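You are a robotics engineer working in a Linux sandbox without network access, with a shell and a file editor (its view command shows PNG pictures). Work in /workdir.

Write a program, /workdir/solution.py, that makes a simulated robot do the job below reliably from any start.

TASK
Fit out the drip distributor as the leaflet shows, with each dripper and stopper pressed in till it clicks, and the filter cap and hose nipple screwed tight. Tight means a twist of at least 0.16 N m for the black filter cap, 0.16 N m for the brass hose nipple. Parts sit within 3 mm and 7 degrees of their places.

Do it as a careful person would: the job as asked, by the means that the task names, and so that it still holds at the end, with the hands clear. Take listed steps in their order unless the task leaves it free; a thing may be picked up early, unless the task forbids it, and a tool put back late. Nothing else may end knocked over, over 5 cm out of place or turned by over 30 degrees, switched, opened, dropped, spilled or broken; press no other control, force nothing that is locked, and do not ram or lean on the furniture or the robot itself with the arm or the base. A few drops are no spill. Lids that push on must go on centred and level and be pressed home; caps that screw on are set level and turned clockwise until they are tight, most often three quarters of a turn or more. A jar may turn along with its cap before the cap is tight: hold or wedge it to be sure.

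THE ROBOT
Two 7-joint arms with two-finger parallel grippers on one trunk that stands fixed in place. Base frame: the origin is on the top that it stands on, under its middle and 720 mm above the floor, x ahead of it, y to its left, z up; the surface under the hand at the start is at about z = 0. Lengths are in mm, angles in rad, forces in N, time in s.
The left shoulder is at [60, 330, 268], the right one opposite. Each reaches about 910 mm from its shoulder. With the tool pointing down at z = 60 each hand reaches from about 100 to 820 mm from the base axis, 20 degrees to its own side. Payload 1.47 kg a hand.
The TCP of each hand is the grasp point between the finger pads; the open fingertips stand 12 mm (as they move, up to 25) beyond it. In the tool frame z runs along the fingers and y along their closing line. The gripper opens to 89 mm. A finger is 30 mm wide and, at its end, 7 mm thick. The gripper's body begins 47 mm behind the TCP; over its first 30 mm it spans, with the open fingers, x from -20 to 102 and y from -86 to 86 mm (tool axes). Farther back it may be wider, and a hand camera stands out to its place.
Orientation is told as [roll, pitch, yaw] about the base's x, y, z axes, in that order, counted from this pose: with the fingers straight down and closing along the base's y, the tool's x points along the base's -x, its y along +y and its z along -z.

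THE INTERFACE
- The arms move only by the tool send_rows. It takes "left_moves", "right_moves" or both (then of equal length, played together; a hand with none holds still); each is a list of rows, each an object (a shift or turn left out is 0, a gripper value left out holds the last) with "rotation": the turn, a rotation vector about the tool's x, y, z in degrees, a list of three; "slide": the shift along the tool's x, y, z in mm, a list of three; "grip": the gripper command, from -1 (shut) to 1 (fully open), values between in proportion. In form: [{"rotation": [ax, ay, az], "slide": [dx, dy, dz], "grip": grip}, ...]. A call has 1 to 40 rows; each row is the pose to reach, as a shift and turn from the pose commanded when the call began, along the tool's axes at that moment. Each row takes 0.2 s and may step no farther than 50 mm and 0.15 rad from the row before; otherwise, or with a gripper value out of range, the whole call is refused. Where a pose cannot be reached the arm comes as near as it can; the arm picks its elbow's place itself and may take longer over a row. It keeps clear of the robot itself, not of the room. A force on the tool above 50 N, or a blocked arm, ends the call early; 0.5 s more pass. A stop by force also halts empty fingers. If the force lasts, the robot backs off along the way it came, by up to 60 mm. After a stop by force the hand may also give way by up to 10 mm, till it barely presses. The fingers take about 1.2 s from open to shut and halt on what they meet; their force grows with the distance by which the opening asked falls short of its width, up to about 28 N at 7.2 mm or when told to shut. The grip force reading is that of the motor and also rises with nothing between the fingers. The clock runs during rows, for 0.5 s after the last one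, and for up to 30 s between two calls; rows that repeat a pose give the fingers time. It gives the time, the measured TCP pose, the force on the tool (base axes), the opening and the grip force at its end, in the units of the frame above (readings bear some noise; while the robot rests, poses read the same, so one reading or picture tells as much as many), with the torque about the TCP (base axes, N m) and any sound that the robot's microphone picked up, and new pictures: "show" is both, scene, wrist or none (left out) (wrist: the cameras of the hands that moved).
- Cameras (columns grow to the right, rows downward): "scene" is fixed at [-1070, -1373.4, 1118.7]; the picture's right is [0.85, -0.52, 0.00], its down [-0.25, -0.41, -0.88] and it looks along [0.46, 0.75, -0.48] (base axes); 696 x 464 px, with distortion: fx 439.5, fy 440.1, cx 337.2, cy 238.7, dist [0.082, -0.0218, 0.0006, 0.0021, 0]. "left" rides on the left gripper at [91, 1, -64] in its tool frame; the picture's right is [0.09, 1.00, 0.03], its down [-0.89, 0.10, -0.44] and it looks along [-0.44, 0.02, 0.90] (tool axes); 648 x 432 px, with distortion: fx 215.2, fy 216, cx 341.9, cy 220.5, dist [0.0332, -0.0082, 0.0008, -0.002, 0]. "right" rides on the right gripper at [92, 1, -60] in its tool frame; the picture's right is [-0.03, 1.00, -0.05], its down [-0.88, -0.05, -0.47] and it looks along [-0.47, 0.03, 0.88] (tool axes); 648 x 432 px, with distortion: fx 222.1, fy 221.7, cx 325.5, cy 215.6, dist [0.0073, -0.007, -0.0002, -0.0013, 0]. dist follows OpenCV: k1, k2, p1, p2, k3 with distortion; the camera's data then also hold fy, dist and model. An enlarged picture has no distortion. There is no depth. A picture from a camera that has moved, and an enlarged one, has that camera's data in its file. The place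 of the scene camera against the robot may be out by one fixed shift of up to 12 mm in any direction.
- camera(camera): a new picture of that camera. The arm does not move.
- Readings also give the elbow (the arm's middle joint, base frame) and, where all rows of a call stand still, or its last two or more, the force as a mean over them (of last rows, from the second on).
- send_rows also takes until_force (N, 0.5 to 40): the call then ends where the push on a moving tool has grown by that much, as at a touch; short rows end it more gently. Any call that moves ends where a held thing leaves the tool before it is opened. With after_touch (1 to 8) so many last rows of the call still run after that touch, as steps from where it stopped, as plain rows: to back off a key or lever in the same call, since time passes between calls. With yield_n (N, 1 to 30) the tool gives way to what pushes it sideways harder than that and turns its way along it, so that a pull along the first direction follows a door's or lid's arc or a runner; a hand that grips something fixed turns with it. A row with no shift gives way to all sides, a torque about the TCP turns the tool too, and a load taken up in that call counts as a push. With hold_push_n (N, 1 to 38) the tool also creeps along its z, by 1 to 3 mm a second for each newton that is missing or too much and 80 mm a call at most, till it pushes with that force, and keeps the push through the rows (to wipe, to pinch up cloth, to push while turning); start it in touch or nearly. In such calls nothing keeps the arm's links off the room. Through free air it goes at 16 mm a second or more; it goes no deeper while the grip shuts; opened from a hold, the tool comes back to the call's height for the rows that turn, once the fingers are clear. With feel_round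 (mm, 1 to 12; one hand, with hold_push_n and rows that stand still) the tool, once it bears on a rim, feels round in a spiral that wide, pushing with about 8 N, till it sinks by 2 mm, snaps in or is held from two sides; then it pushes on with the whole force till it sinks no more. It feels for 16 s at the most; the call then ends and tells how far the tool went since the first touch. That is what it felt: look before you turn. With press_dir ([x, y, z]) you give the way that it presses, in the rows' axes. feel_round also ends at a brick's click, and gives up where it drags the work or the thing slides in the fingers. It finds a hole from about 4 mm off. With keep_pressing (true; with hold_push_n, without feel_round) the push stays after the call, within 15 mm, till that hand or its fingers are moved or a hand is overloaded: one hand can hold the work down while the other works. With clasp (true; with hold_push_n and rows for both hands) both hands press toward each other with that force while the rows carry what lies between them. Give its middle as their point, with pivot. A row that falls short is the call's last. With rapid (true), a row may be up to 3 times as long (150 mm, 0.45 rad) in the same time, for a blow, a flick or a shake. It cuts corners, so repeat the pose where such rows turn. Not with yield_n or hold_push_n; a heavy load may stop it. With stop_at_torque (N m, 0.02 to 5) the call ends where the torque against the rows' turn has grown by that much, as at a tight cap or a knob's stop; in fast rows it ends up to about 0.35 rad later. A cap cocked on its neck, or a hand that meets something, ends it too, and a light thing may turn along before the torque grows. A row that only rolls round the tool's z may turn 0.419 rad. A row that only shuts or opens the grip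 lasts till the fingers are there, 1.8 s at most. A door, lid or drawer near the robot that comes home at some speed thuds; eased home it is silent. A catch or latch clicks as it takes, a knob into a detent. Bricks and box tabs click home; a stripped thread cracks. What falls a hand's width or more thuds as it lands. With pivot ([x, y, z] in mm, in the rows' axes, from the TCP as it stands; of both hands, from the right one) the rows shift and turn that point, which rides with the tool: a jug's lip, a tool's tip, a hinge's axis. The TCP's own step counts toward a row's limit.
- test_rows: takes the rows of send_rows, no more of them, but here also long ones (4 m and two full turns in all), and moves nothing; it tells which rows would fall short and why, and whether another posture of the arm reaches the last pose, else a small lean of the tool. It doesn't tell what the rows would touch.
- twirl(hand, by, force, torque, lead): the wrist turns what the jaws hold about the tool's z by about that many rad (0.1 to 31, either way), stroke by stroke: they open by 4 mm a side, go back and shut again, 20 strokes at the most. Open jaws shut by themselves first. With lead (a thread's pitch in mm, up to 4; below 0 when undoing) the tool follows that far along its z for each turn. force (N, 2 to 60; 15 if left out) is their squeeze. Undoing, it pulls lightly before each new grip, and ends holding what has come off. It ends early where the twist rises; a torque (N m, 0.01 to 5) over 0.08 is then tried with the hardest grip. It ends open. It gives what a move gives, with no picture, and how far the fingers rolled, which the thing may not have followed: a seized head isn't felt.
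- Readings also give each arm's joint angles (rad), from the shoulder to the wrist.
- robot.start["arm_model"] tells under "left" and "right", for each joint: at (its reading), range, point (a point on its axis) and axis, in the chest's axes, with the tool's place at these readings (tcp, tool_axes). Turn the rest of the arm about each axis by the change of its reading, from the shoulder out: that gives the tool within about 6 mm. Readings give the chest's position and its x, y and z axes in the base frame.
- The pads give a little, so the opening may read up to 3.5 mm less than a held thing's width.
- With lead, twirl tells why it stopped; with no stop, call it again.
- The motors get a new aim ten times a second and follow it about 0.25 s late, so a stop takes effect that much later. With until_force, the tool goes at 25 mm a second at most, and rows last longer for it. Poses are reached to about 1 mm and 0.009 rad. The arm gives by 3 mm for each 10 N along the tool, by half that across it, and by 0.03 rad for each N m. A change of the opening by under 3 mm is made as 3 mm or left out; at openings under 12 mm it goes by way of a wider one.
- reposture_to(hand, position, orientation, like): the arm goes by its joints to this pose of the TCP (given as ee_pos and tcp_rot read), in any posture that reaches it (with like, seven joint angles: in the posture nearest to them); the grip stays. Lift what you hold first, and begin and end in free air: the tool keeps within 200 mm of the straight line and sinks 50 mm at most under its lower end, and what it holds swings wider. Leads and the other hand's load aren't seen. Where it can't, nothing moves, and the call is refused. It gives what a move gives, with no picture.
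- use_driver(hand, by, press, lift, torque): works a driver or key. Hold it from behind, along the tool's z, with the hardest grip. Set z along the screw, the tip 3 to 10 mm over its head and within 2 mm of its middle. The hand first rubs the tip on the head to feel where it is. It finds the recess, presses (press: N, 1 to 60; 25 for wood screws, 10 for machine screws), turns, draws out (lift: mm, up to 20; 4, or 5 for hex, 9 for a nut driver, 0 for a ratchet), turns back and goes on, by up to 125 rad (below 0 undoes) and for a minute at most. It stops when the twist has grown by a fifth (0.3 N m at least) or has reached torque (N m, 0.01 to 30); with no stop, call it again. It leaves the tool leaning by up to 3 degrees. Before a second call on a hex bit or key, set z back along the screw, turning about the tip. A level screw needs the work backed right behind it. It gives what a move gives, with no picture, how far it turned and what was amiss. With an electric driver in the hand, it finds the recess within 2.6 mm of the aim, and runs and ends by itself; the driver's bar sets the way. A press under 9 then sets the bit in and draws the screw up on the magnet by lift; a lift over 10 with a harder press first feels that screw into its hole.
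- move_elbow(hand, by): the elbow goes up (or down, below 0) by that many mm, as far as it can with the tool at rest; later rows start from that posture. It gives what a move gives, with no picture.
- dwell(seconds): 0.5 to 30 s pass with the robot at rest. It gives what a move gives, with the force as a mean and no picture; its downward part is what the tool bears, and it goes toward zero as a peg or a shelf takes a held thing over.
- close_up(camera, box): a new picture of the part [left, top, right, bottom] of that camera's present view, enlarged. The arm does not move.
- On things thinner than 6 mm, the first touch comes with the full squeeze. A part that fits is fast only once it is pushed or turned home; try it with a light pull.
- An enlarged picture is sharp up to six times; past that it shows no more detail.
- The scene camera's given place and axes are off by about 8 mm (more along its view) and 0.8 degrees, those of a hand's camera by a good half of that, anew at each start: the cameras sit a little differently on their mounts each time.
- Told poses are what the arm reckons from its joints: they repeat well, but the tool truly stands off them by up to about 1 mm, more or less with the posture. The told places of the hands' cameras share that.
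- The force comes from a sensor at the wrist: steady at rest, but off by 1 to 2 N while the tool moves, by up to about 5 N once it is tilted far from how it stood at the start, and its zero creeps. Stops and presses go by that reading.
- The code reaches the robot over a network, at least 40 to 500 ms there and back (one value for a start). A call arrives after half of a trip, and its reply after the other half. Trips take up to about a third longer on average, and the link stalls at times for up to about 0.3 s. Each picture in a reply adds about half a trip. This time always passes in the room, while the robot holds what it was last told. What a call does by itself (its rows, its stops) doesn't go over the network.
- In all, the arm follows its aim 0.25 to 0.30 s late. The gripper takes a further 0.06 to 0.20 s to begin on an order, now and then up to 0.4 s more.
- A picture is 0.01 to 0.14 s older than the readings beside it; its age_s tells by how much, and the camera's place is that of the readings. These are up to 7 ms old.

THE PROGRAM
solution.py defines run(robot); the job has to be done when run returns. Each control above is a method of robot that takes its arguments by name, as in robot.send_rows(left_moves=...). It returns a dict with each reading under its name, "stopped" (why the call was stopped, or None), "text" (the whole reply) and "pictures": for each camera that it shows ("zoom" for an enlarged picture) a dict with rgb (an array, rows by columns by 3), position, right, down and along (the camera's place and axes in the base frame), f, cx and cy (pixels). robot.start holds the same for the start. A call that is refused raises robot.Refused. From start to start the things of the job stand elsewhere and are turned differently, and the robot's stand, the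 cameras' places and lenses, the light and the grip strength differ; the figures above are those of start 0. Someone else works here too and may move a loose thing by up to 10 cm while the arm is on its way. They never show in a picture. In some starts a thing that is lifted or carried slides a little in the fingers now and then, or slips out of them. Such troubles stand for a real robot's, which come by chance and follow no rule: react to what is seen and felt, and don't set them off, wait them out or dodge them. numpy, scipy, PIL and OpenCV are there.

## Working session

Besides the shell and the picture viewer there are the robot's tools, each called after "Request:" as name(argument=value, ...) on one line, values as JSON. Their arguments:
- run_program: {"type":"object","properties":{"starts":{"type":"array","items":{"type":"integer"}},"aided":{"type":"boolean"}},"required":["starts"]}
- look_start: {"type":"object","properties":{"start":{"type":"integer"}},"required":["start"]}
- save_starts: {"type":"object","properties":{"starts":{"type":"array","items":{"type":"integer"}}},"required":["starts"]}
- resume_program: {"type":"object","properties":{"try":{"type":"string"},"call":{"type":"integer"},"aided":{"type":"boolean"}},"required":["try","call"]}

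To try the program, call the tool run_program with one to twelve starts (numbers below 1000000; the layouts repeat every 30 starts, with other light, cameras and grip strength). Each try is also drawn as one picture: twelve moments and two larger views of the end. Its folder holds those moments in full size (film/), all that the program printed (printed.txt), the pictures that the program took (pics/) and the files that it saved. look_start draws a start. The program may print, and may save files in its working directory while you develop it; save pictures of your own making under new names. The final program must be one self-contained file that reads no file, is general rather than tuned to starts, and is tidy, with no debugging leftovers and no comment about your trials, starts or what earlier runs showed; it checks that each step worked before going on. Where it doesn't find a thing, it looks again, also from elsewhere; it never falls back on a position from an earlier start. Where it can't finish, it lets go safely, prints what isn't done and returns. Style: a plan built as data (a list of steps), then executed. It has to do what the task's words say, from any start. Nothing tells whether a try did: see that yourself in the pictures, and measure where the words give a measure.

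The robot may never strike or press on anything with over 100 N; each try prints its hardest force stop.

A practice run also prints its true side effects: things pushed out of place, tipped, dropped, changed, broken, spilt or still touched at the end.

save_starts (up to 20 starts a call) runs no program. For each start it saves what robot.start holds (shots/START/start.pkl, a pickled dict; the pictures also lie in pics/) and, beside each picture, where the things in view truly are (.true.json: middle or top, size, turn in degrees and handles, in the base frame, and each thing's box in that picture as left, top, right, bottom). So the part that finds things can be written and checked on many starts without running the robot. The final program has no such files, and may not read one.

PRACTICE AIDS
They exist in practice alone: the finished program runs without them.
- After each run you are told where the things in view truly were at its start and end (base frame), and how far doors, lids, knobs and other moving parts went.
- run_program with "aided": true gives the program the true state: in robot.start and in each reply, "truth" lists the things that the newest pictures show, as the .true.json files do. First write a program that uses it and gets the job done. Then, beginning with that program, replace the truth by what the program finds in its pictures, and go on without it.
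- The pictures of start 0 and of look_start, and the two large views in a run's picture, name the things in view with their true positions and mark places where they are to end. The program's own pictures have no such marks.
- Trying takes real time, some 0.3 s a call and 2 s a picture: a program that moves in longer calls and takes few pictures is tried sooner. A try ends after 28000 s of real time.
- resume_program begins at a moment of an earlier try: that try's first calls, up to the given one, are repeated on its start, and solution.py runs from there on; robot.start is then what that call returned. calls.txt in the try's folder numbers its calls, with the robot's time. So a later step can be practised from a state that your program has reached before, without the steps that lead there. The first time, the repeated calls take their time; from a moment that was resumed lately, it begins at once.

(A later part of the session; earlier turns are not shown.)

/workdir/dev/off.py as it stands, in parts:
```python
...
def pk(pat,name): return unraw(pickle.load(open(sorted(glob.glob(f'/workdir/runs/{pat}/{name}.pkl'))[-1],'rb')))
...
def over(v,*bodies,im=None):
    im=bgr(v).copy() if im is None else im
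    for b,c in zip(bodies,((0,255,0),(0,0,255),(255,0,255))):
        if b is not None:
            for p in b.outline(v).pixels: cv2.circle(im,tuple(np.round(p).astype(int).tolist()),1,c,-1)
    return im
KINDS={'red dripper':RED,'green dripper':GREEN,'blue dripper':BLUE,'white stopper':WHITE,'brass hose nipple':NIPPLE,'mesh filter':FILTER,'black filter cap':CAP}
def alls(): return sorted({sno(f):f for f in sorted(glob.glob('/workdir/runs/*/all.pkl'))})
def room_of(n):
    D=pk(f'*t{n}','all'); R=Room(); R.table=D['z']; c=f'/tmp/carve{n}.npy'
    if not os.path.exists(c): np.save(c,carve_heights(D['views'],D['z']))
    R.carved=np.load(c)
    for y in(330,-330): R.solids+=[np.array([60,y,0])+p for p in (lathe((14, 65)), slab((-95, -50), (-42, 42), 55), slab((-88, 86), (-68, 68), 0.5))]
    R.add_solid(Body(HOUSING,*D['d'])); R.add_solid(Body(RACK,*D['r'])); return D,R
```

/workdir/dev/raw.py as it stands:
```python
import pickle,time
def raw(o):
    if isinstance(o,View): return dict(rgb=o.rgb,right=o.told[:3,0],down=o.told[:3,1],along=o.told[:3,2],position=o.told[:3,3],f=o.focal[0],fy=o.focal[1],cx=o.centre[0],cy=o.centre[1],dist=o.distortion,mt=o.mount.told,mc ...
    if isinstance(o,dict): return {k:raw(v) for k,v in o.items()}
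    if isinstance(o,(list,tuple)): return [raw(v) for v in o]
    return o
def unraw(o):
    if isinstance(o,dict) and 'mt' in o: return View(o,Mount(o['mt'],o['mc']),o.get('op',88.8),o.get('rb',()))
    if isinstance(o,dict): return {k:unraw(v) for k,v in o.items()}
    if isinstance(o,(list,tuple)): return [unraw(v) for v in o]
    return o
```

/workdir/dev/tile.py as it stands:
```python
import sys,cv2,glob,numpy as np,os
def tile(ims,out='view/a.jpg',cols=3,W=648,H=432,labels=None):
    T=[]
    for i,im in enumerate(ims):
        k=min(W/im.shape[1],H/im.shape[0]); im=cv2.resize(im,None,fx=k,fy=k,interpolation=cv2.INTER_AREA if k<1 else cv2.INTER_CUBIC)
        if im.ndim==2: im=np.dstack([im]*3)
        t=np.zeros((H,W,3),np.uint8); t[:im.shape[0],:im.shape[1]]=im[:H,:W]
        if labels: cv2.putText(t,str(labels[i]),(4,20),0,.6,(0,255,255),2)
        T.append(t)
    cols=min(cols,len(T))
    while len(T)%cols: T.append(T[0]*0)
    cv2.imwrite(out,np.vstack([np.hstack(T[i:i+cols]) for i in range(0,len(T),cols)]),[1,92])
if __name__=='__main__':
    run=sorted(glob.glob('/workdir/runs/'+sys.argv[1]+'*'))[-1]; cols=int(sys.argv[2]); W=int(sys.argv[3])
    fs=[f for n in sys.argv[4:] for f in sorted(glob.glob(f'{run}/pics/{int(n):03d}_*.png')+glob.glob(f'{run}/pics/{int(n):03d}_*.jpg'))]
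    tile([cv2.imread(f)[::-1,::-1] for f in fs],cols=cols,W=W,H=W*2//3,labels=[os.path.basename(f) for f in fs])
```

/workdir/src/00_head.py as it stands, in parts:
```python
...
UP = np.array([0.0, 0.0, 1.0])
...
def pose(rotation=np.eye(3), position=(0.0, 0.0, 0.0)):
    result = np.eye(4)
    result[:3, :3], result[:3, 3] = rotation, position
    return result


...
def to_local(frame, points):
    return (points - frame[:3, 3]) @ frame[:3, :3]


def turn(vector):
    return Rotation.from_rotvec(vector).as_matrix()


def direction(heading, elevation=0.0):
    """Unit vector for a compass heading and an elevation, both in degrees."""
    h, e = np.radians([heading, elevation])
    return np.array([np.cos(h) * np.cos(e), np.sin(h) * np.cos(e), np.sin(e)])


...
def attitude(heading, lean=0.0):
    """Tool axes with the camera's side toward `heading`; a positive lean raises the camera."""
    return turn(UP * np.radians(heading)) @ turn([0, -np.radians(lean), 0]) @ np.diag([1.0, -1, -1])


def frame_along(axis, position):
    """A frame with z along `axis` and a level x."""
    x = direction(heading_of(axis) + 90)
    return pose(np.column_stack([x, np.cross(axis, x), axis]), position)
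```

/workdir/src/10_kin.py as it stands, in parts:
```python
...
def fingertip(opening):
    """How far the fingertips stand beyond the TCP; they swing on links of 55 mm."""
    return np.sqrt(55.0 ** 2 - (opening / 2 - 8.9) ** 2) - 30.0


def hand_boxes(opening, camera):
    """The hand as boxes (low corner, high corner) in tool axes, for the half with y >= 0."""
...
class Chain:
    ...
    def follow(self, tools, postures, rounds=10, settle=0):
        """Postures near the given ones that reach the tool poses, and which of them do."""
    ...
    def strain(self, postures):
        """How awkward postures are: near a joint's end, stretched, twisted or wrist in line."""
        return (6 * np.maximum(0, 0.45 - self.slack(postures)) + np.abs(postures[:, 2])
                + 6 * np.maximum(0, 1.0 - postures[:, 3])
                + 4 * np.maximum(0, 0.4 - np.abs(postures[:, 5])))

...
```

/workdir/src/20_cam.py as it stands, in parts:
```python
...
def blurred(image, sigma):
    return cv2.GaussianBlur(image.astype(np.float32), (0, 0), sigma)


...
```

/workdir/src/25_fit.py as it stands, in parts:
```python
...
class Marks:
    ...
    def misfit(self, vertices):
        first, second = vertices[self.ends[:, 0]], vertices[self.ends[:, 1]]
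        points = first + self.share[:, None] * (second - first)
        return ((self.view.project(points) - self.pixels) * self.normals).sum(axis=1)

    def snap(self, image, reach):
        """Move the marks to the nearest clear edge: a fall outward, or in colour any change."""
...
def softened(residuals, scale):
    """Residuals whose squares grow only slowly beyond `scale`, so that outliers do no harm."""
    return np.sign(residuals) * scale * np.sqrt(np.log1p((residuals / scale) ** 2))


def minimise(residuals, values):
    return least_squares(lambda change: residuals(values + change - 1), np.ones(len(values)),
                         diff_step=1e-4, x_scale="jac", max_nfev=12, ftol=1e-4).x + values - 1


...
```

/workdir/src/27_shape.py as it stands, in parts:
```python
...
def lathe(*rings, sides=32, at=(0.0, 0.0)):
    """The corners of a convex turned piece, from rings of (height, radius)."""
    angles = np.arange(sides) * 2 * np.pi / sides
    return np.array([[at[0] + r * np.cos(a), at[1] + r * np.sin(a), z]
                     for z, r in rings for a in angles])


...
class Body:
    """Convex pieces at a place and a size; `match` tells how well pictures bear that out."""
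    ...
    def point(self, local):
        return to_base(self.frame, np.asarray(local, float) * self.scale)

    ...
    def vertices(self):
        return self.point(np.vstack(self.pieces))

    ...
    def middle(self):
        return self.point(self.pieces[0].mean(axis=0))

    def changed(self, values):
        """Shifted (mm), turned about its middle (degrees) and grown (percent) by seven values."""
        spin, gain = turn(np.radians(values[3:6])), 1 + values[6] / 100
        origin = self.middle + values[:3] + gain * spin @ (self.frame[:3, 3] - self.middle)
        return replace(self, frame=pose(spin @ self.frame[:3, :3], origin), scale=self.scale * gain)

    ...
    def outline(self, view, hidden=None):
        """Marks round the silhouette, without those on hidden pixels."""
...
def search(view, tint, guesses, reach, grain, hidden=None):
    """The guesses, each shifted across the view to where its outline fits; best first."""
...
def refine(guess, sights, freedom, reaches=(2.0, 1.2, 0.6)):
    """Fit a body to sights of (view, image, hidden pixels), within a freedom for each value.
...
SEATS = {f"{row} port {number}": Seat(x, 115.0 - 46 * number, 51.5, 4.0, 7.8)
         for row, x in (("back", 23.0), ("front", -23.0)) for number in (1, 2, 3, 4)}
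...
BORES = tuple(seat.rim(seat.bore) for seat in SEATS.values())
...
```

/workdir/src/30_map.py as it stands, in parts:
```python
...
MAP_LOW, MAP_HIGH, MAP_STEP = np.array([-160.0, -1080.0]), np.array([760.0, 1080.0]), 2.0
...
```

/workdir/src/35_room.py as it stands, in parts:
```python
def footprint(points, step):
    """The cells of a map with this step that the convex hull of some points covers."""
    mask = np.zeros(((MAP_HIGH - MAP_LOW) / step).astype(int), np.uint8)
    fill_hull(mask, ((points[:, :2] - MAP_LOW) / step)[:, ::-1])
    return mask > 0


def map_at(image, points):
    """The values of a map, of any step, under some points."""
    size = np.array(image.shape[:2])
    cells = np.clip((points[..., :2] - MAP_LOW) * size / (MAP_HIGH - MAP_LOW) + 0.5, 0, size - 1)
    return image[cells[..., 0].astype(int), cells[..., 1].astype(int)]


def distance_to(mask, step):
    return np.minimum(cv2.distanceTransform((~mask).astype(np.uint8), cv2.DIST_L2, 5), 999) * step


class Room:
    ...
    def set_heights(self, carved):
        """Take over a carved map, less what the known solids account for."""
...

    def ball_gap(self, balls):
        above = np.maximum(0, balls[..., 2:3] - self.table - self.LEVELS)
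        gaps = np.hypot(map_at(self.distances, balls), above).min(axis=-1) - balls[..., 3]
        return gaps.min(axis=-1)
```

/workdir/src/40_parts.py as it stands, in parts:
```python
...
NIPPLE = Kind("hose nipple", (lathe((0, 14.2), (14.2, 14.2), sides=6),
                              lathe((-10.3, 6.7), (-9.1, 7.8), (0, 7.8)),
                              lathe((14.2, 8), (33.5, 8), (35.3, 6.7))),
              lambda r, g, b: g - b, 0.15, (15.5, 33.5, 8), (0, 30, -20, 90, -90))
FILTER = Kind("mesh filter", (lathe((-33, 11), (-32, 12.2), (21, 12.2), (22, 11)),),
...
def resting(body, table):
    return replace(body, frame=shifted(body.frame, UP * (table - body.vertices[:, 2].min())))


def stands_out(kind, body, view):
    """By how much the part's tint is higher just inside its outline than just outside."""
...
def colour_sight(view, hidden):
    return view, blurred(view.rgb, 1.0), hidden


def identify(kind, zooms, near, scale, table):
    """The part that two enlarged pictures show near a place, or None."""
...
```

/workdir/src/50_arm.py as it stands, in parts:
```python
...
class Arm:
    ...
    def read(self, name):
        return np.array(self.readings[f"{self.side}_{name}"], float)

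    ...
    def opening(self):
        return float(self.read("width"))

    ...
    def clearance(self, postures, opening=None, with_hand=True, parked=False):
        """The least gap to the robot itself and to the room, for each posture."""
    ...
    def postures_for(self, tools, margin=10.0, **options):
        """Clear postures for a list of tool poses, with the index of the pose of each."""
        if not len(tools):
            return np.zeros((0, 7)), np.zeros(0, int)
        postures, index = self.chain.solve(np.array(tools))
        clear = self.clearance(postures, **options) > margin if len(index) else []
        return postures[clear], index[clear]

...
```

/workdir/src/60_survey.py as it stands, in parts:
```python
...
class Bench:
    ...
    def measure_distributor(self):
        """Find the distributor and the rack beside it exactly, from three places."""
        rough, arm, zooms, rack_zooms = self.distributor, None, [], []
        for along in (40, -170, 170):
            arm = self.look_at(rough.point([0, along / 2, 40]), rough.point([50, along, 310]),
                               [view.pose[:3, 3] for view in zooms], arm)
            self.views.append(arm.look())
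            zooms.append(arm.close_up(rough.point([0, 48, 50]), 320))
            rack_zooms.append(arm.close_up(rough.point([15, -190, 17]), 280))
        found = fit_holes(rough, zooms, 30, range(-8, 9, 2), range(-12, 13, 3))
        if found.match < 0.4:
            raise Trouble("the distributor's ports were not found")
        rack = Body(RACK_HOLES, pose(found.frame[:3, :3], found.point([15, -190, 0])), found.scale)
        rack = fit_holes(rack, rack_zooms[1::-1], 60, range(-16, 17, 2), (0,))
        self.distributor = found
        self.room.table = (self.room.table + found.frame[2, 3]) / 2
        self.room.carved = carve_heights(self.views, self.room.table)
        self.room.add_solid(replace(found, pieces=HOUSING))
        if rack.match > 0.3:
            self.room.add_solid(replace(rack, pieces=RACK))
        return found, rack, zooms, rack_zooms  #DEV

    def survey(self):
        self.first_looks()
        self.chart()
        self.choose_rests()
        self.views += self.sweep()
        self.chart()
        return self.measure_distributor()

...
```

View /workdir/view/a.jpg

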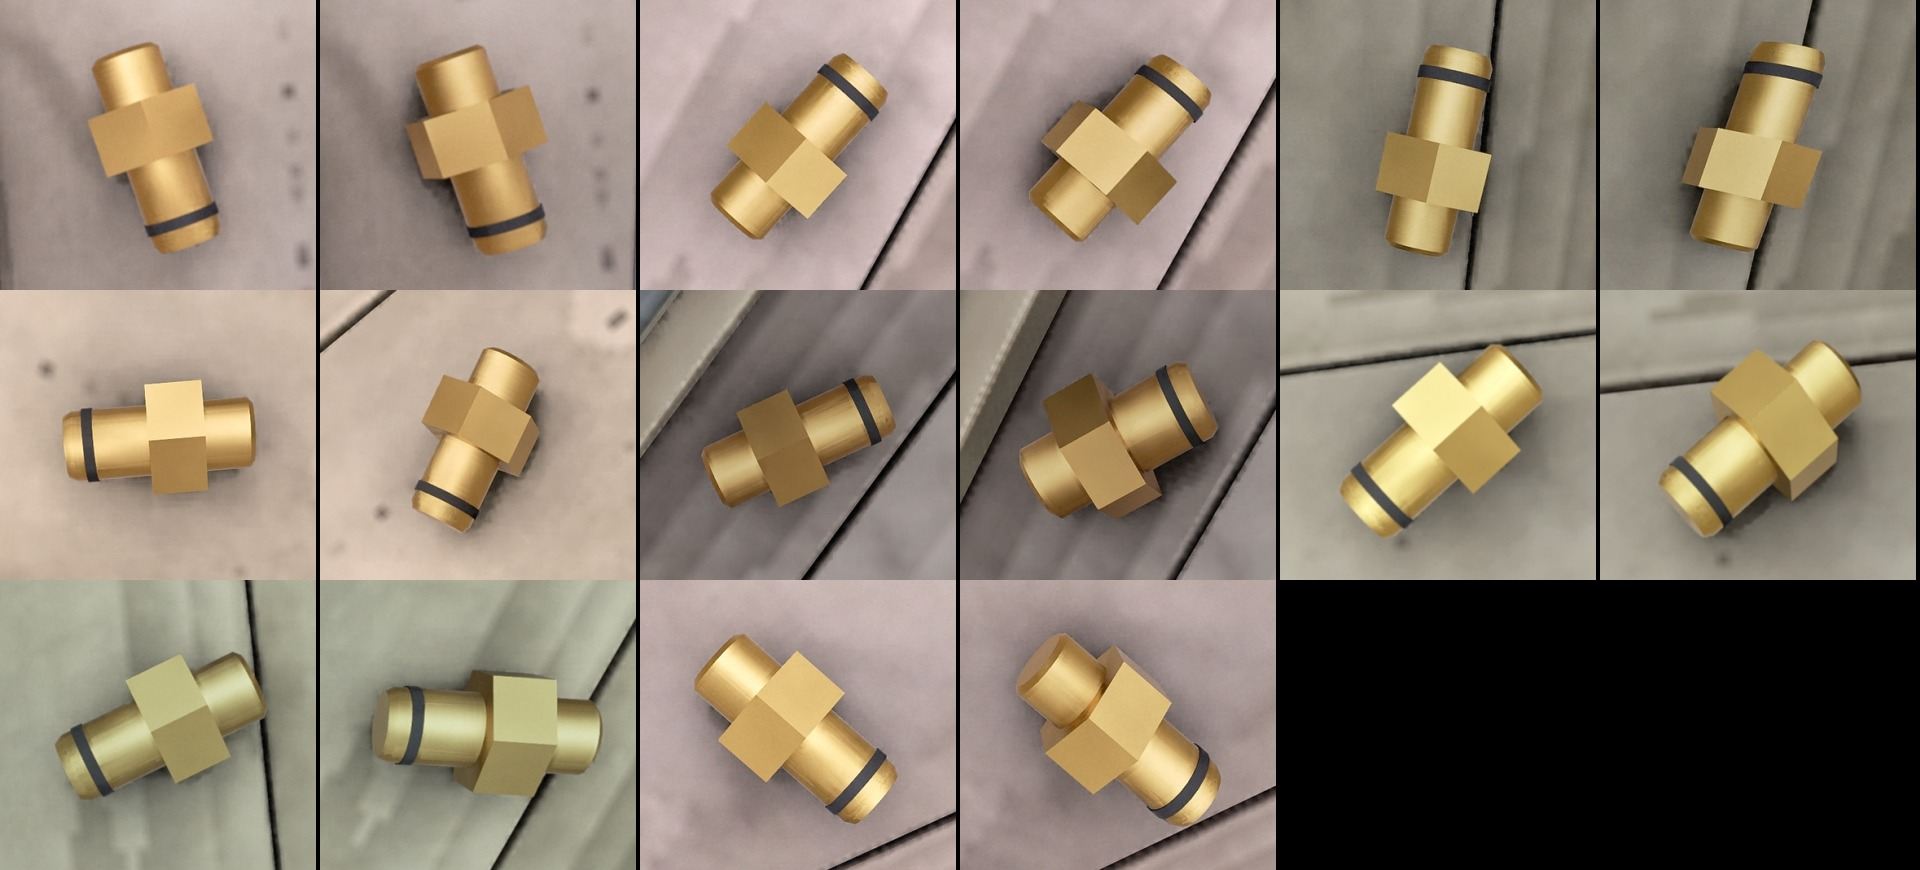

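```bash
cd /workdir && cat > dev/v1.py <<'E'
exec(open('dev/off.py').read())
I=[]
for n in (30,36,46,55):
    D,R=room_of(n); im=cv2.applyColorMap((np.sqrt(np.clip(np.maximum(R.loose,R.solid[::2,::2]),0,300)/300)*255).astype('uint8'),cv2.COLORMAP_TURBO)
    im=cv2.resize(im,None,fx=2,fy=2,interpolation=0)
    for t,Z,W in D['parts']:
        c=(np.array(t['centre'][:2])-MAP_LOW)[::-1]; cv2.circle(im,tuple(c.astype(int).tolist()),20,(255,255,255),1)
    y=int(D['d'][0][1,3]-MAP_LOW[1]); I.append(im[100:740,y-480:y+480][::-1,::-1])
tile(I,cols=2,W=960,H=640)
E
python dev/v1.py
```

```text
(no output)
```

View /workdir/view/a.jpg

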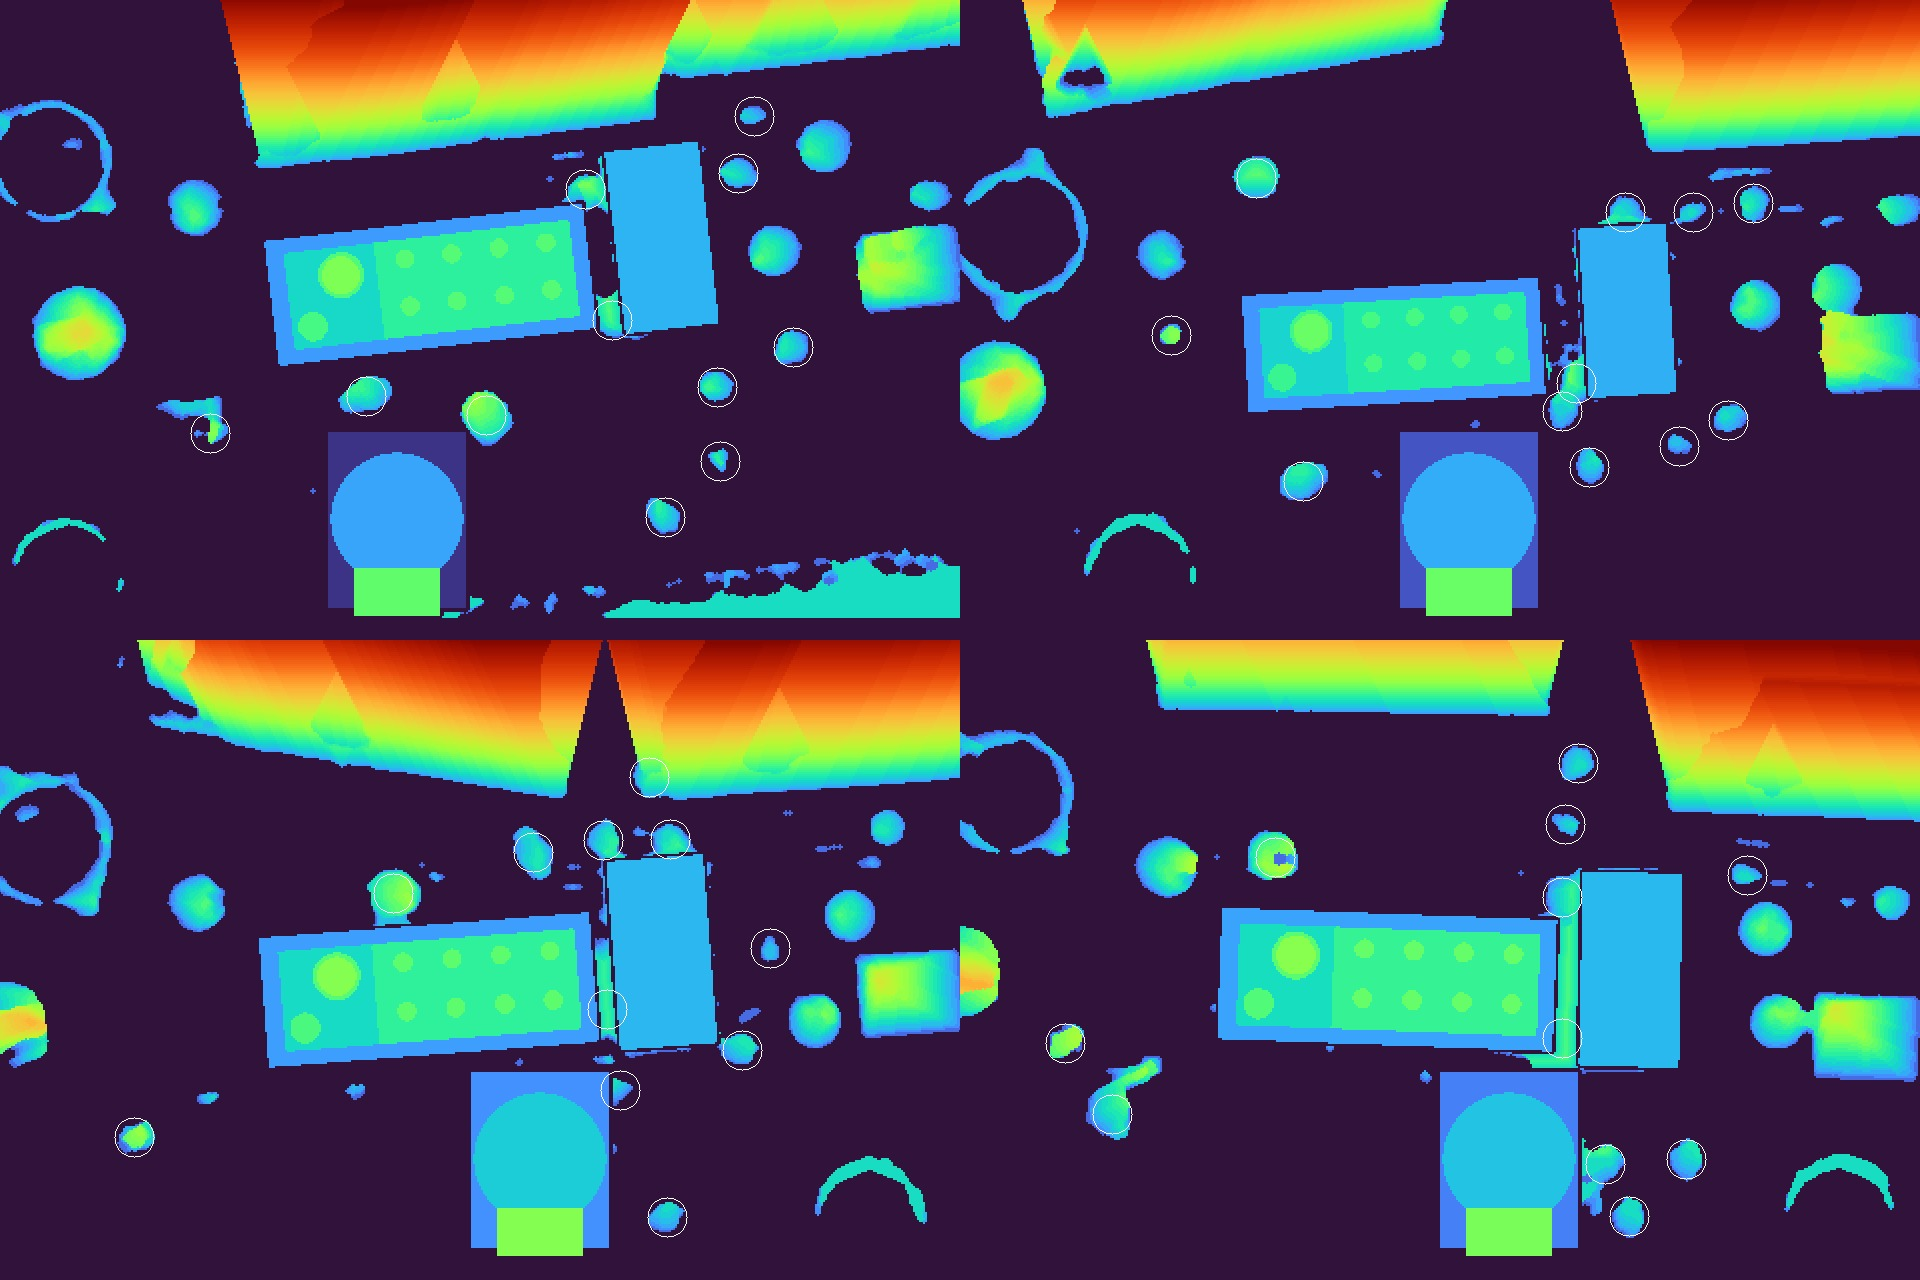

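```bash
cd /workdir && python - <<'E'
import re
def sub(f,a,b,c=1):
    s=open(f).read(); assert a in s,(f,a); open(f,'w').write(s.replace(a,b,c))
sub('src/27_shape.py','angles = np.arange(sides) * 2 * np.pi / sides','angles = (np.arange(sides) + 0.5) * 2 * np.pi / sides')
sub('src/40_parts.py','(15.5, 33.5, 8)','(0.3, 13.9, 14.2)')
sub('src/60_survey.py',"        return found, rack, zooms, rack_zooms  #DEV\n","")
sub('src/60_survey.py',"return self.measure_distributor()","self.measure_distributor()")
sub('src/35_room.py','''    def ball_gap(self, balls):''','''    def headroom(self, heights, tools, points):
        """For each tool pose, how far the lowest of some points in tool axes is over a map."""
        found = [np.zeros(0)]
        for first in range(0, len(tools), 100):
            some = tools[first:first + 100]
            placed = points @ some[:, :3, :3].transpose(0, 2, 1) + some[:, None, :3, 3]
            found.append((placed[..., 2] - map_at(heights, placed)).min(axis=1))
        return np.concatenate(found) - self.table

    def around(self, body, margin):
        return distance_to(footprint(body.vertices, MAP_STEP), MAP_STEP) < margin

    def ball_gap(self, balls):''')
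E
cat > dev/sub.py <<'E'
def sub(f,a,b,c=1):
    f='/workdir/src/'+f if not f.startswith('dev') else '/workdir/'+f
    import glob
    f=glob.glob(f+'*')[0]
    s=open(f).read(); assert a in s,(f,a); open(f,'w').write(s.replace(a,b,c))
def cut(f,a,b,new):
    import glob
    f=glob.glob('/workdir/src/'+f+'*')[0]; s=open(f).read(); i=s.index(a); j=s.index(b,i+1) if b else len(s)
    open(f,'w').write(s[:i]+new+s[j:])
E
cat > src/70_grasp.py <<'E'
# ---------------------------------------------------------------- choosing grasps

HOVER = 55.0
ROLLS = np.array([pose(turn(UP * angle)) for angle in np.radians(range(0, 360, 15))])
TAKING = ((16, 0.0), (10, 0.5), (6, 1.5))  # how far the jaws open beyond the part, and at what cost
LEAVING = ((9, 0.0), (5, 1.0))


@dataclass
class Grasps:
    """Poses of the tool in a part's axes, each with a cost, that all close to one width."""
    width: float
    tools: np.ndarray
    costs: np.ndarray

    def only(self, keep):
        return Grasps(self.width, self.tools[keep], self.costs[keep])


@dataclass
class Stance:
    """How a hand holds a part at some place, with the arm's posture while it hovers over it."""
    cost: float
    tool: np.ndarray
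    opening: float
    posture: np.ndarray


def side_grasps(kind, scale, leans):
    """Grasps across the part's waist; `leans` are those of the tool once the part is upright."""
    low, high, radius = np.array(kind.waist) * scale
    line, tip, found = np.arange(low, high, 0.5)[:, None] * UP, fingertip(2 * radius), []
    for lean, across, deep in itertools.product(leans, range(-12, 13, 3), (2, 3.5, 5, 7, 10, 14)):
        rotation = attitude(0, lean)
        tool = pose(rotation, UP * (high - 6) - rotation @ [across, 0, tip - deep])
        x, _, z = to_local(tool, line).T
        touch = 0.5 * np.sum((np.abs(x) < 14) & (z < tip - 2))
        if touch >= 5:
            found.append((tool, 20 / touch + abs(lean) / 100 + abs(across) / 30))
    return Grasps(2 * radius, *map(np.array, zip(*found)))


def box_points(boxes, spacing, faces):
    """Points that lie on so many faces of a box, for boxes and their mirror images in y."""
    points = []
    for low, high in boxes:
        grid = np.array(list(itertools.product(*(
            np.linspace(a, b, int((b - a) / spacing) + 2) for a, b in zip(low, high)))))
        points.append(grid[((grid == low) | (grid == high)).sum(axis=1) >= faces])
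    return np.vstack(points + [half * [1, -1, 1] for half in points])


def crowding(arm, body, tools, width, plays):
    """For each tool pose at a part: how tight it is for the hand, and the best opening."""
    room, camera = arm.room, arm.camera[:3, 3]
    others = ~room.around(body, 13)
    costs, openings = np.full(len(tools), np.inf), np.zeros(len(tools))
    corners = box_points(hand_boxes(width + plays[-1][0], camera), 999, 3)
    left = np.flatnonzero(tools[:, 2, 2] < -0.25)
    left = left[room.headroom(room.solid, tools[left], corners) > 0.8]
    bulk = box_points(hand_boxes(width + plays[0][0], camera)[3:], 15, 1)
    spare = room.headroom(room.margined * others, tools[left], bulk)
    left, spare = left[spare > 5], spare[spare > 5]
    for play, price in plays:
        boxes = hand_boxes(width + play, camera)[:3]
        boxes[:, 0, 1], boxes[0, 1, 2] = width / 2, fingertip(width)
        solid, loose = (room.headroom(heights, tools[left], box_points(boxes, 3, 2))
                        for heights in (room.solid, room.loose * others))
        cost = (price + np.where(solid > 0.8, np.maximum(0, 2 - solid), np.inf)
                + np.where(loose < 0, 1.5 - loose / 10, 0) + np.maximum(0, 20 - spare) / 15)
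        better = cost < costs[left]
        costs[left[better]], openings[left[better]] = cost[better], width + play
    return costs + 2 * np.abs(tools[:, 2, 1]), openings


def stances(arm, body, grasps, plays):
    """The best stance at a part for each grasp that has one, by the grasp's index."""
    frame = frame_along(body.axis, body.frame[:3, 3])
    tools = (frame @ ROLLS @ grasps.tools[:, None]).reshape(-1, 4, 4)
    costs, openings = crowding(arm, body, tools, grasps.width, plays)
    free = np.argsort(costs)[:np.isfinite(costs).sum()]
    _, samples, groups = np.unique(np.round(tools[free, :3, :2] * 50).astype(int).reshape(-1, 6),
                                   axis=0, return_index=True, return_inverse=True)
    options = {"opening": grasps.width + 10, "with_hand": False, "parked": True}
    postures, index = arm.postures_for(tools[free[samples]], 5, **options)
    if not len(index):
        return {}
    hovers, good = arm.chain.follow(pose(position=UP * HOVER) @ tools[free[samples[index]]], postures)
    gap = np.minimum(arm.clearance(postures, **options), arm.clearance(hovers, **options))
    effort = (np.maximum(arm.chain.strain(postures), arm.chain.strain(hovers))
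              + np.maximum(0, 25 - gap) / 12 + 0.1 * np.abs(hovers - arm.posture).max(axis=1))
    best = {}
    for i in np.flatnonzero(good & (gap > 5)):
        for j in free[groups.ravel() == index[i]]:
            grasp, cost = j // len(ROLLS), costs[j] + effort[i]
            if grasp not in best or cost < best[grasp].cost:
                best[grasp] = Stance(cost, tools[j], openings[j], hovers[i])
    return best


@dataclass
class Transfer:
    """How one arm takes a part so that it can put it somewhere else."""
    cost: float = np.inf
    arm: Arm = None
    width: float = 0.0
    taking: Stance = None


def plan_transfer(arms, body, goal, grasps):
    best = Transfer()
    for arm in arms:
        taking = stances(arm, body, grasps, TAKING)
        usable = list(taking)
        for i, leaving in (stances(arm, goal, grasps.only(usable), LEAVING) if usable else {}).items():
            cost = grasps.costs[usable[i]] + taking[usable[i]].cost + leaving.cost
            if cost < best.cost:
                best = Transfer(cost, arm, grasps.width, taking[usable[i]])
    return best


E
cat >> dev/off.py <<'E'
class FakeRobot:
    class Refused(Exception): pass
    def __init__(s,start): s.start=start
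def bench_of(n,cls=None):
    D,R=room_of(n); B=(cls or Bench)(FakeRobot(D['start'])); B.room.__dict__.update(R.__dict__); B.views=D['views']; B.distributor=Body(BORES,*D['d'])
    for a,r,m in zip(B.arms,D['rest'],D['mc']): a.rest=r; a.mount.correction=m; a.readings[a.side+'_joint angles']=r
    return D,B
E
cat > dev/t7.py <<'E'
exec(open('dev/off.py').read())
SE={'red dripper':'back port 1','green dripper':'back port 2','blue dripper':'front port 4','white stopper':'front port 2','brass hose nipple':'inlet','mesh filter':'well','black filter cap':'well'}
for n in (list(map(int,sys.argv[1:])) or alls()):
    D,B=bench_of(n); sc=D['d'][1]; out=[]
    for t,Z,W in D['parts']:
        k=KINDS[t['name']]; b=identify(k,Z,np.array(t['centre']),sc,D['z'])
        if b is None: out.append(t['name'][:5]+' MISS'); continue
        if abs(t['foot_top_z'][0]-D['z'])<3 or t['tilt']==129: b=resting(b,D['z']-(1.9 if k is NIPPLE else 0))
        s=SEATS[SE[t['name']]]; g=Body(k.pieces,pose(position=B.distributor.point([s.x,s.y,s.top])),sc); t0=time.time()
        T=plan_transfer(B.arms,b,g,side_grasps(k,sc,(-45,-37,-30,-15,0,15,30,40,50,57,65,75)))
        if T.arm is None: out.append(f"{t['name'][:5]} NONE(t{t['tilt']})"); continue
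        a=b.axis@T.taking.tool[:3,:3]
        out.append(f"{t['name'][:5]} {T.arm.side[0]}{T.cost:.1f} phi{np.degrees(np.arctan2(a[0],-a[2])):.0f}")
    print(n,' | '.join(out),round(time.time()-t0,1))
E
python dev/t7.py
```

```text
30 mesh  l1.9 phi-0 | brass MISS | black r2.3 phi-45 | green NONE(t90) | blue  NONE(t129) | red d r4.9 phi-45 | red d NONE(t129) | white r6.4 phi-45 | blue  r5.0 phi75 | white NONE(t90) | red d NONE(t90) 0.1
32 black l1.9 phi-30 | brass MISS | mesh  l2.3 phi-30 | blue  r10.3 phi-37 | red d r5.1 phi75 | white NONE(t90) | white NONE(t90) | green l8.2 phi75 | red d NONE(t90) | blue  NONE(t90) | red d l4.4 phi-37 0.3
34 mesh  l2.3 phi-30 | black l1.6 phi-30 | brass MISS | blue  NONE(t90) | white l5.4 phi-37 | red d r4.9 phi75 | red d NONE(t90) | green l4.7 phi-45 | white NONE(t90) | red d l4.6 phi-45 | blue  r4.7 phi75 0.3
36 mesh  l1.8 phi0 | black l1.5 phi-0 | brass MISS | red d NONE(t90) | red d NONE(t128) | blue  r4.9 phi-30 | blue  r11.0 phi75 | white NONE(t90) | white NONE(t90) | green r9.2 phi65 | red d NONE(t90) 0.1
39 mesh  l2.2 phi-15 | black l1.5 phi-0 | brass l7.1 phi75 | red d NONE(t90) | red d r6.3 phi75 | blue  r8.9 phi75 | red d r4.0 phi-30 | white NONE(t90) | blue  r6.6 phi65 | green r7.2 phi75 | white NONE(t90) 0.1
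42 brass MISS | black l1.5 phi-0 | mesh  l2.3 phi-30 | red d r4.5 phi50 | white NONE(t90) | blue  r4.2 phi65 | green r5.3 phi-45 | red d r3.7 phi-37 | red d r5.0 phi-37 | blue  NONE(t90) | white r6.1 phi-45 0.2
46 mesh  l2.0 phi-15 | black l1.5 phi-15 | brass l2.5 phi-30 | blue  r5.3 phi75 | red d r8.4 phi30 | white NONE(t90) | red d NONE(t90) | green r5.3 phi65 | blue  NONE(t90) | red d r5.2 phi75 | white l8.3 phi75 0.2
55 mesh  l1.8 phi-15 | brass l3.4 phi-45 | black l1.5 phi-15 | green NONE(t90) | blue  NONE(t22) | white NONE(t90) | red d NONE(t90) | red d r8.1 phi75 | red d l12.5 phi75 | blue  r3.5 phi65 | white l4.5 phi-37 0.3
```

```bash
cd /workdir && cat > dev/v1.py <<'E'
exec(open('dev/off.py').read())
I=[]
for n in (30,32,42):
    D,B=bench_of(n); sc=D['d'][1]
    for t,Z,W in D['parts']:
        if 'nipple' in t['name']:
            k=NIPPLE; c=np.array(t['centre'])
            gs=[k.placed(c,direction(h,0),sc) for h in range(0,360,15)]
            b=search(Z[0],k.tint,gs,22,.9)[0]; f=refine(b,[colour_sight(v,None) for v in Z],(4,4,4,15,15,15,0)); print(b.match,f.match,f.middle-c,f.vertices[:,2].min()-D['z'],[stands_out(k,f,v) for v in Z],f.frame[2,:3])
            I+=[over(z,f,b)[40:-40,130:-130] for z in Z]
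    for seat in ('back port 1','front port 4','inlet'):
        k=NIPPLE if seat=='inlet' else RED; s=SEATS[seat]; g=Body(k.pieces,pose(position=B.distributor.point([s.x,s.y,s.top])),sc)
        for a in B.arms:
            o=[]
            for l in (-45,-37,-30,0,30,40,50,57,65,75):
                G=side_grasps(k,sc,(l,)); st=stances(a,g,G,LEAVING); o.append(min([G.costs[i]+v.cost for i,v in st.items()],default=-1))
            print(n,seat,g.middle.round(),a.side,np.round(o,1))
b=resting(RED.placed(np.array([400.,-100,0]),direction(-150,0),1),B.room.table); B.room.solids=[]; B.room.set_heights(B.room.carved*0)
for h in range(0,360,45):
    b=resting(RED.placed(np.array([330.,-30,0]),direction(h+48,0),1),B.room.table); o=[]
    for l in (-45,-37,-30,0,30,40,50,57,65,75):
        G=side_grasps(RED,1,(l,)); st=stances(B.arms[1],b,G,TAKING); o.append(min([G.costs[i]+v.cost for i,v in st.items()],default=-1))
    print(h,np.round(o,1))
tile(I,cols=6,W=320,H=290)
E
python dev/v1.py
```

```text
0.6177542805671692 0.6917330677290836 [ 2.07 -3.89 -2.7 ] -5.665962492135575 [0.5329850912094116, 0.5183287858963013] [ 0.02  1.   -0.06]
30 back port 1 [ 320. -338.   60.] left [ 2.2  2.1  2.1  3.7  2.1  2.2  2.4  2.8  3.4 -1. ]
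30 back port 1 [ 320. -338.   60.] right [ 2.2  2.1  2.   3.   2.1  2.2  2.3  2.8  4.  -1. ]
30 front port 4 [ 289. -485.   60.] left [ 5.6  5.7 -1.  -1.  -1.   3.3  3.   3.3  3.7 -1. ]
30 front port 4 [ 289. -485.   60.] right [2.1 2.  1.9 2.6 2.1 2.2 2.3 2.4 2.7 4.4]
30 inlet [ 252. -246.   55.] left [2.3 2.  1.9 1.7 1.9 2.1 2.3 2.4 2.7 3.3]
30 inlet [ 252. -246.   55.] right [ 2.2  2.   2.  -1.   3.   2.2  2.7  3.7  4.5  5. ]
0.7988988161087036 0.6939006750241079 [ 0.39  4.83 -3.51] -6.043658981824622 [0.6300545930862427, 0.5239309072494507] [0.   1.   0.01]
32 back port 1 [292. 406.  56.] left [2.2 2.1 2.  3.4 2.2 2.3 2.4 2.6 3.8 4.5]
32 back port 1 [292. 406.  56.] right [ 2.2  2.2  2.1 -1.   2.1  2.3  2.4  2.5  2.8  3.6]
32 front port 4 [243. 270.  56.] left [ 2.3  2.2  2.3 -1.   2.2  2.4  2.4  2.5  3.4  5.4]
32 front port 4 [243. 270.  56.] right [2.2 2.1 2.1 1.8 2.1 2.2 2.3 2.4 2.9 3.8]
32 inlet [241. 502.  51.] left [2.4 2.1 2.3 3.5 2.1 2.3 2.5 3.6 5.1 5.8]
32 inlet [241. 502.  51.] right [ 5.5  5.4 -1.  -1.  -1.   4.2  4.2  4.2  6.1 -1. ]
0.6378628015518188 0.6831550984265377 [-2.65  4.57 -2.75] -6.053771269829184 [0.5683785676956177, 0.4780706763267517] [ 0.04  0.99 -0.1 ]
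42 back port 1 [ 300. -287.   57.] left [ 2.1  2.1  2.1  1.7  2.1  2.1  2.3  2.3  3.3 -1. ]
42 back port 1 [ 300. -287.   57.] right [2.1 2.  2.  3.3 2.1 2.2 2.3 2.7 3.7 5. ]
42 front port 4 [ 263. -439.   57.] left [ 3.   2.5  3.1 -1.   2.3  2.1  2.2  2.7  3.8 -1. ]
42 front port 4 [ 263. -439.   57.] right [2.1 2.  1.9 3.5 2.1 2.2 2.3 2.4 2.5 4.4]
42 inlet [ 233. -188.   53.] left [2.4 1.9 1.8 1.5 1.8 2.1 2.3 2.7 2.8 4. ]
42 inlet [ 233. -188.   53.] right [ 2.4  2.   1.9 -1.   2.3  2.6  2.8  3.2  4.6  5.1]
0 [ 5.4  5.3  5.4 -1.  -1.  -1.   3.5  3.   2.9  2.7]
45 [ 3.9  4.   4.2 -1.  -1.  -1.   3.5  2.9  2.9  2.7]
90 [ 3.1  3.4  4.  -1.  -1.  -1.   3.5  2.9  3.   2.8]
135 [ 3.4 -1.   6.2 -1.  -1.  -1.   5.6  3.   3.   3.7]
180 [ 4.7  4.7 -1.  -1.  -1.  -1.  -1.   6.6  4.6  4.4]
225 [ 2.9  3.   3.2 -1.  -1.  -1.   3.4  2.9  3.   3.2]
270 [ 3.   3.2  3.9 -1.  -1.  -1.   3.5  2.9  2.9  2.7]
315 [ 3.9  3.9  4.2 -1.  -1.  -1.   3.4  2.9  2.9  2.7]
```

View /workdir/view/a.jpg

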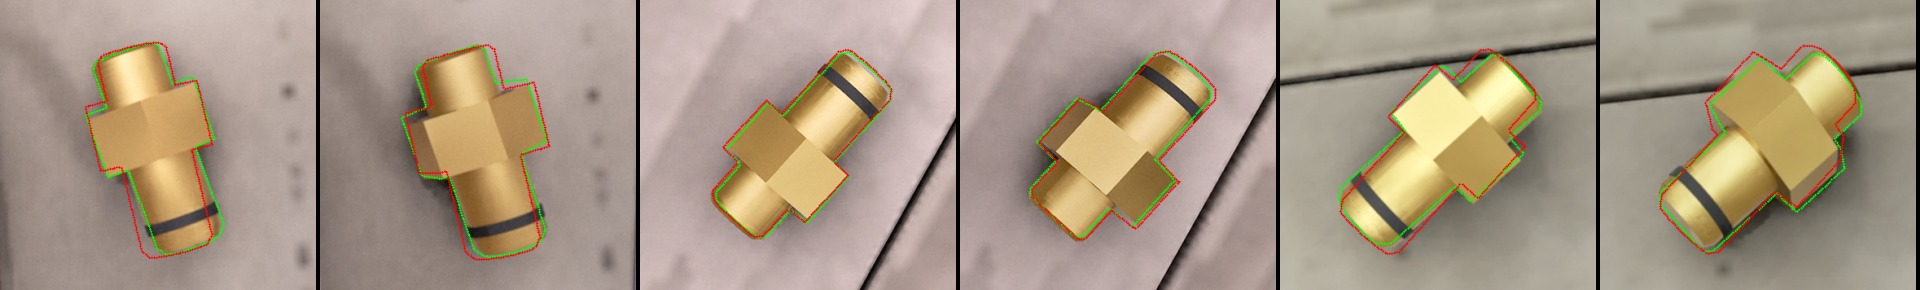

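```bash
cd /workdir && cat > dev/t8.py <<'E'
exec(open('dev/off.py').read())
M={'brass hose nipple':(lambda p:(lathe((0,p[0]),(p[1],p[0]),sides=6),lathe((-p[2],p[3]-1.1),(1.2-p[2],p[3]),(0,p[3])),lathe((p[1],p[4]),(p[5]-1.8,p[4]),(p[5],p[4]-1.3))),[13.5,13,11.5,7.9,8.3,33.5],12.3),
'black filter cap':(lambda p:(lathe((-12,p[0]),(p[1]-1.5,p[0]),(p[1],p[2])),),[21.3,26.5,20.3],None),
'mesh filter':(lambda p:(lathe((-33,p[0]-1.2),(-32,p[0]),(p[1]-1,p[0]),(p[1],p[0]-1.2)),),[12,22],None),
'red dripper':(lambda p:(lathe((0,p[0]-.8),(.8,p[0]),(p[1]-.9,p[0]),(p[1],p[0]-.9)),lathe((-p[2],p[3]-1.1),(1.2-p[2],p[3]),(0,p[3])),lathe((p[1],p[4]),(p[5]-4.2,p[4]),(p[5],p[6]))),[10,14.2,10.3,3.9,2.7,23.2,1.9],10),
'white stopper':(lambda p:(lathe((0,p[0]),(p[1]-1,p[0]),(p[1],p[0]-1)),lathe((-p[2],p[3]-1.1),(1.2-p[2],p[3]),(0,p[3]))),[8.1,14.2,10.3,3.9],8)}
DD=[pk(f'*t{n}','all') for n in alls()]
for D in DD: D['views']=None
for name,(f,p0,h) in M.items():
    k=KINDS[name]; res=[]; sz=[]
    for D in DD:
        sc=D['d'][1]
        for t,Z,W in [x for x in D['parts'] if x[0]['name']==name and x[0]['tilt'] in(0,90)][:1]:
            c=np.array(t['centre']); kk=replace(k,pieces=f(p0)); sz.append(np.array(t['size'])/sc)
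            gs=[kk.placed(np.array([*c[:2],D['z']+h*sc]),direction(a,0),sc) for a in range(0,360,10)] if h else [resting(kk.placed(c,UP,sc),D['z'])]
            bs=[]
            for z in Z:
                b=search(z,k.tint,gs,22,.9)[0]; gs=[b]; bs.append(refine(b,[colour_sight(z,None)],(4,4,0,0,0,10,0)))
            v=np.r_[np.zeros(6),p0]
            mk=lambda v:[replace(b.changed(np.array([*v[3*i:3*i+2],0,0,0,v[3*i+2],0])),pieces=f(v[6:])) for i,b in enumerate(bs)]
            for r in(6,4,3):
                ms=[b.outline(z).snap(blurred(z.rgb,1),r) for b,z in zip(mk(v),Z)]
                v=minimise(lambda v:np.concatenate([(v-np.r_[np.zeros(6),p0])*.5]+[m.strength*softened(m.misfit(b.vertices),1) for m,b in zip(ms,mk(v))]),v)
            res.append(v[6:])
    print(name,np.median(res,0),np.std(res,0),np.mean(sz,0))
E
python dev/t8.py
```

```text
brass hose nipple [14.   13.05 11.89  7.98  8.04 32.98] [0.05 0.05 0.48 0.07 0.03 0.15] [27.96 24.27 45.07]
black filter cap [21.46 25.49 20.3 ] [0.07 0.21 0.  ] [42.99 42.99 37.94]
mesh filter [12.17 20.46] [0.03 0.31] [24.14 24.14 54.07]
red dripper [ 9.91 13.98 10.    3.93  2.81 22.95  1.89] [0.13 0.03 0.03 0.11 0.04 0.06 0.02] [20.2 20.2 33. ]
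white stopper [ 8.05 14.07  9.98  4.04] [0.07 0.12 0.09 0.04] [15.89 15.89 24.14]
```

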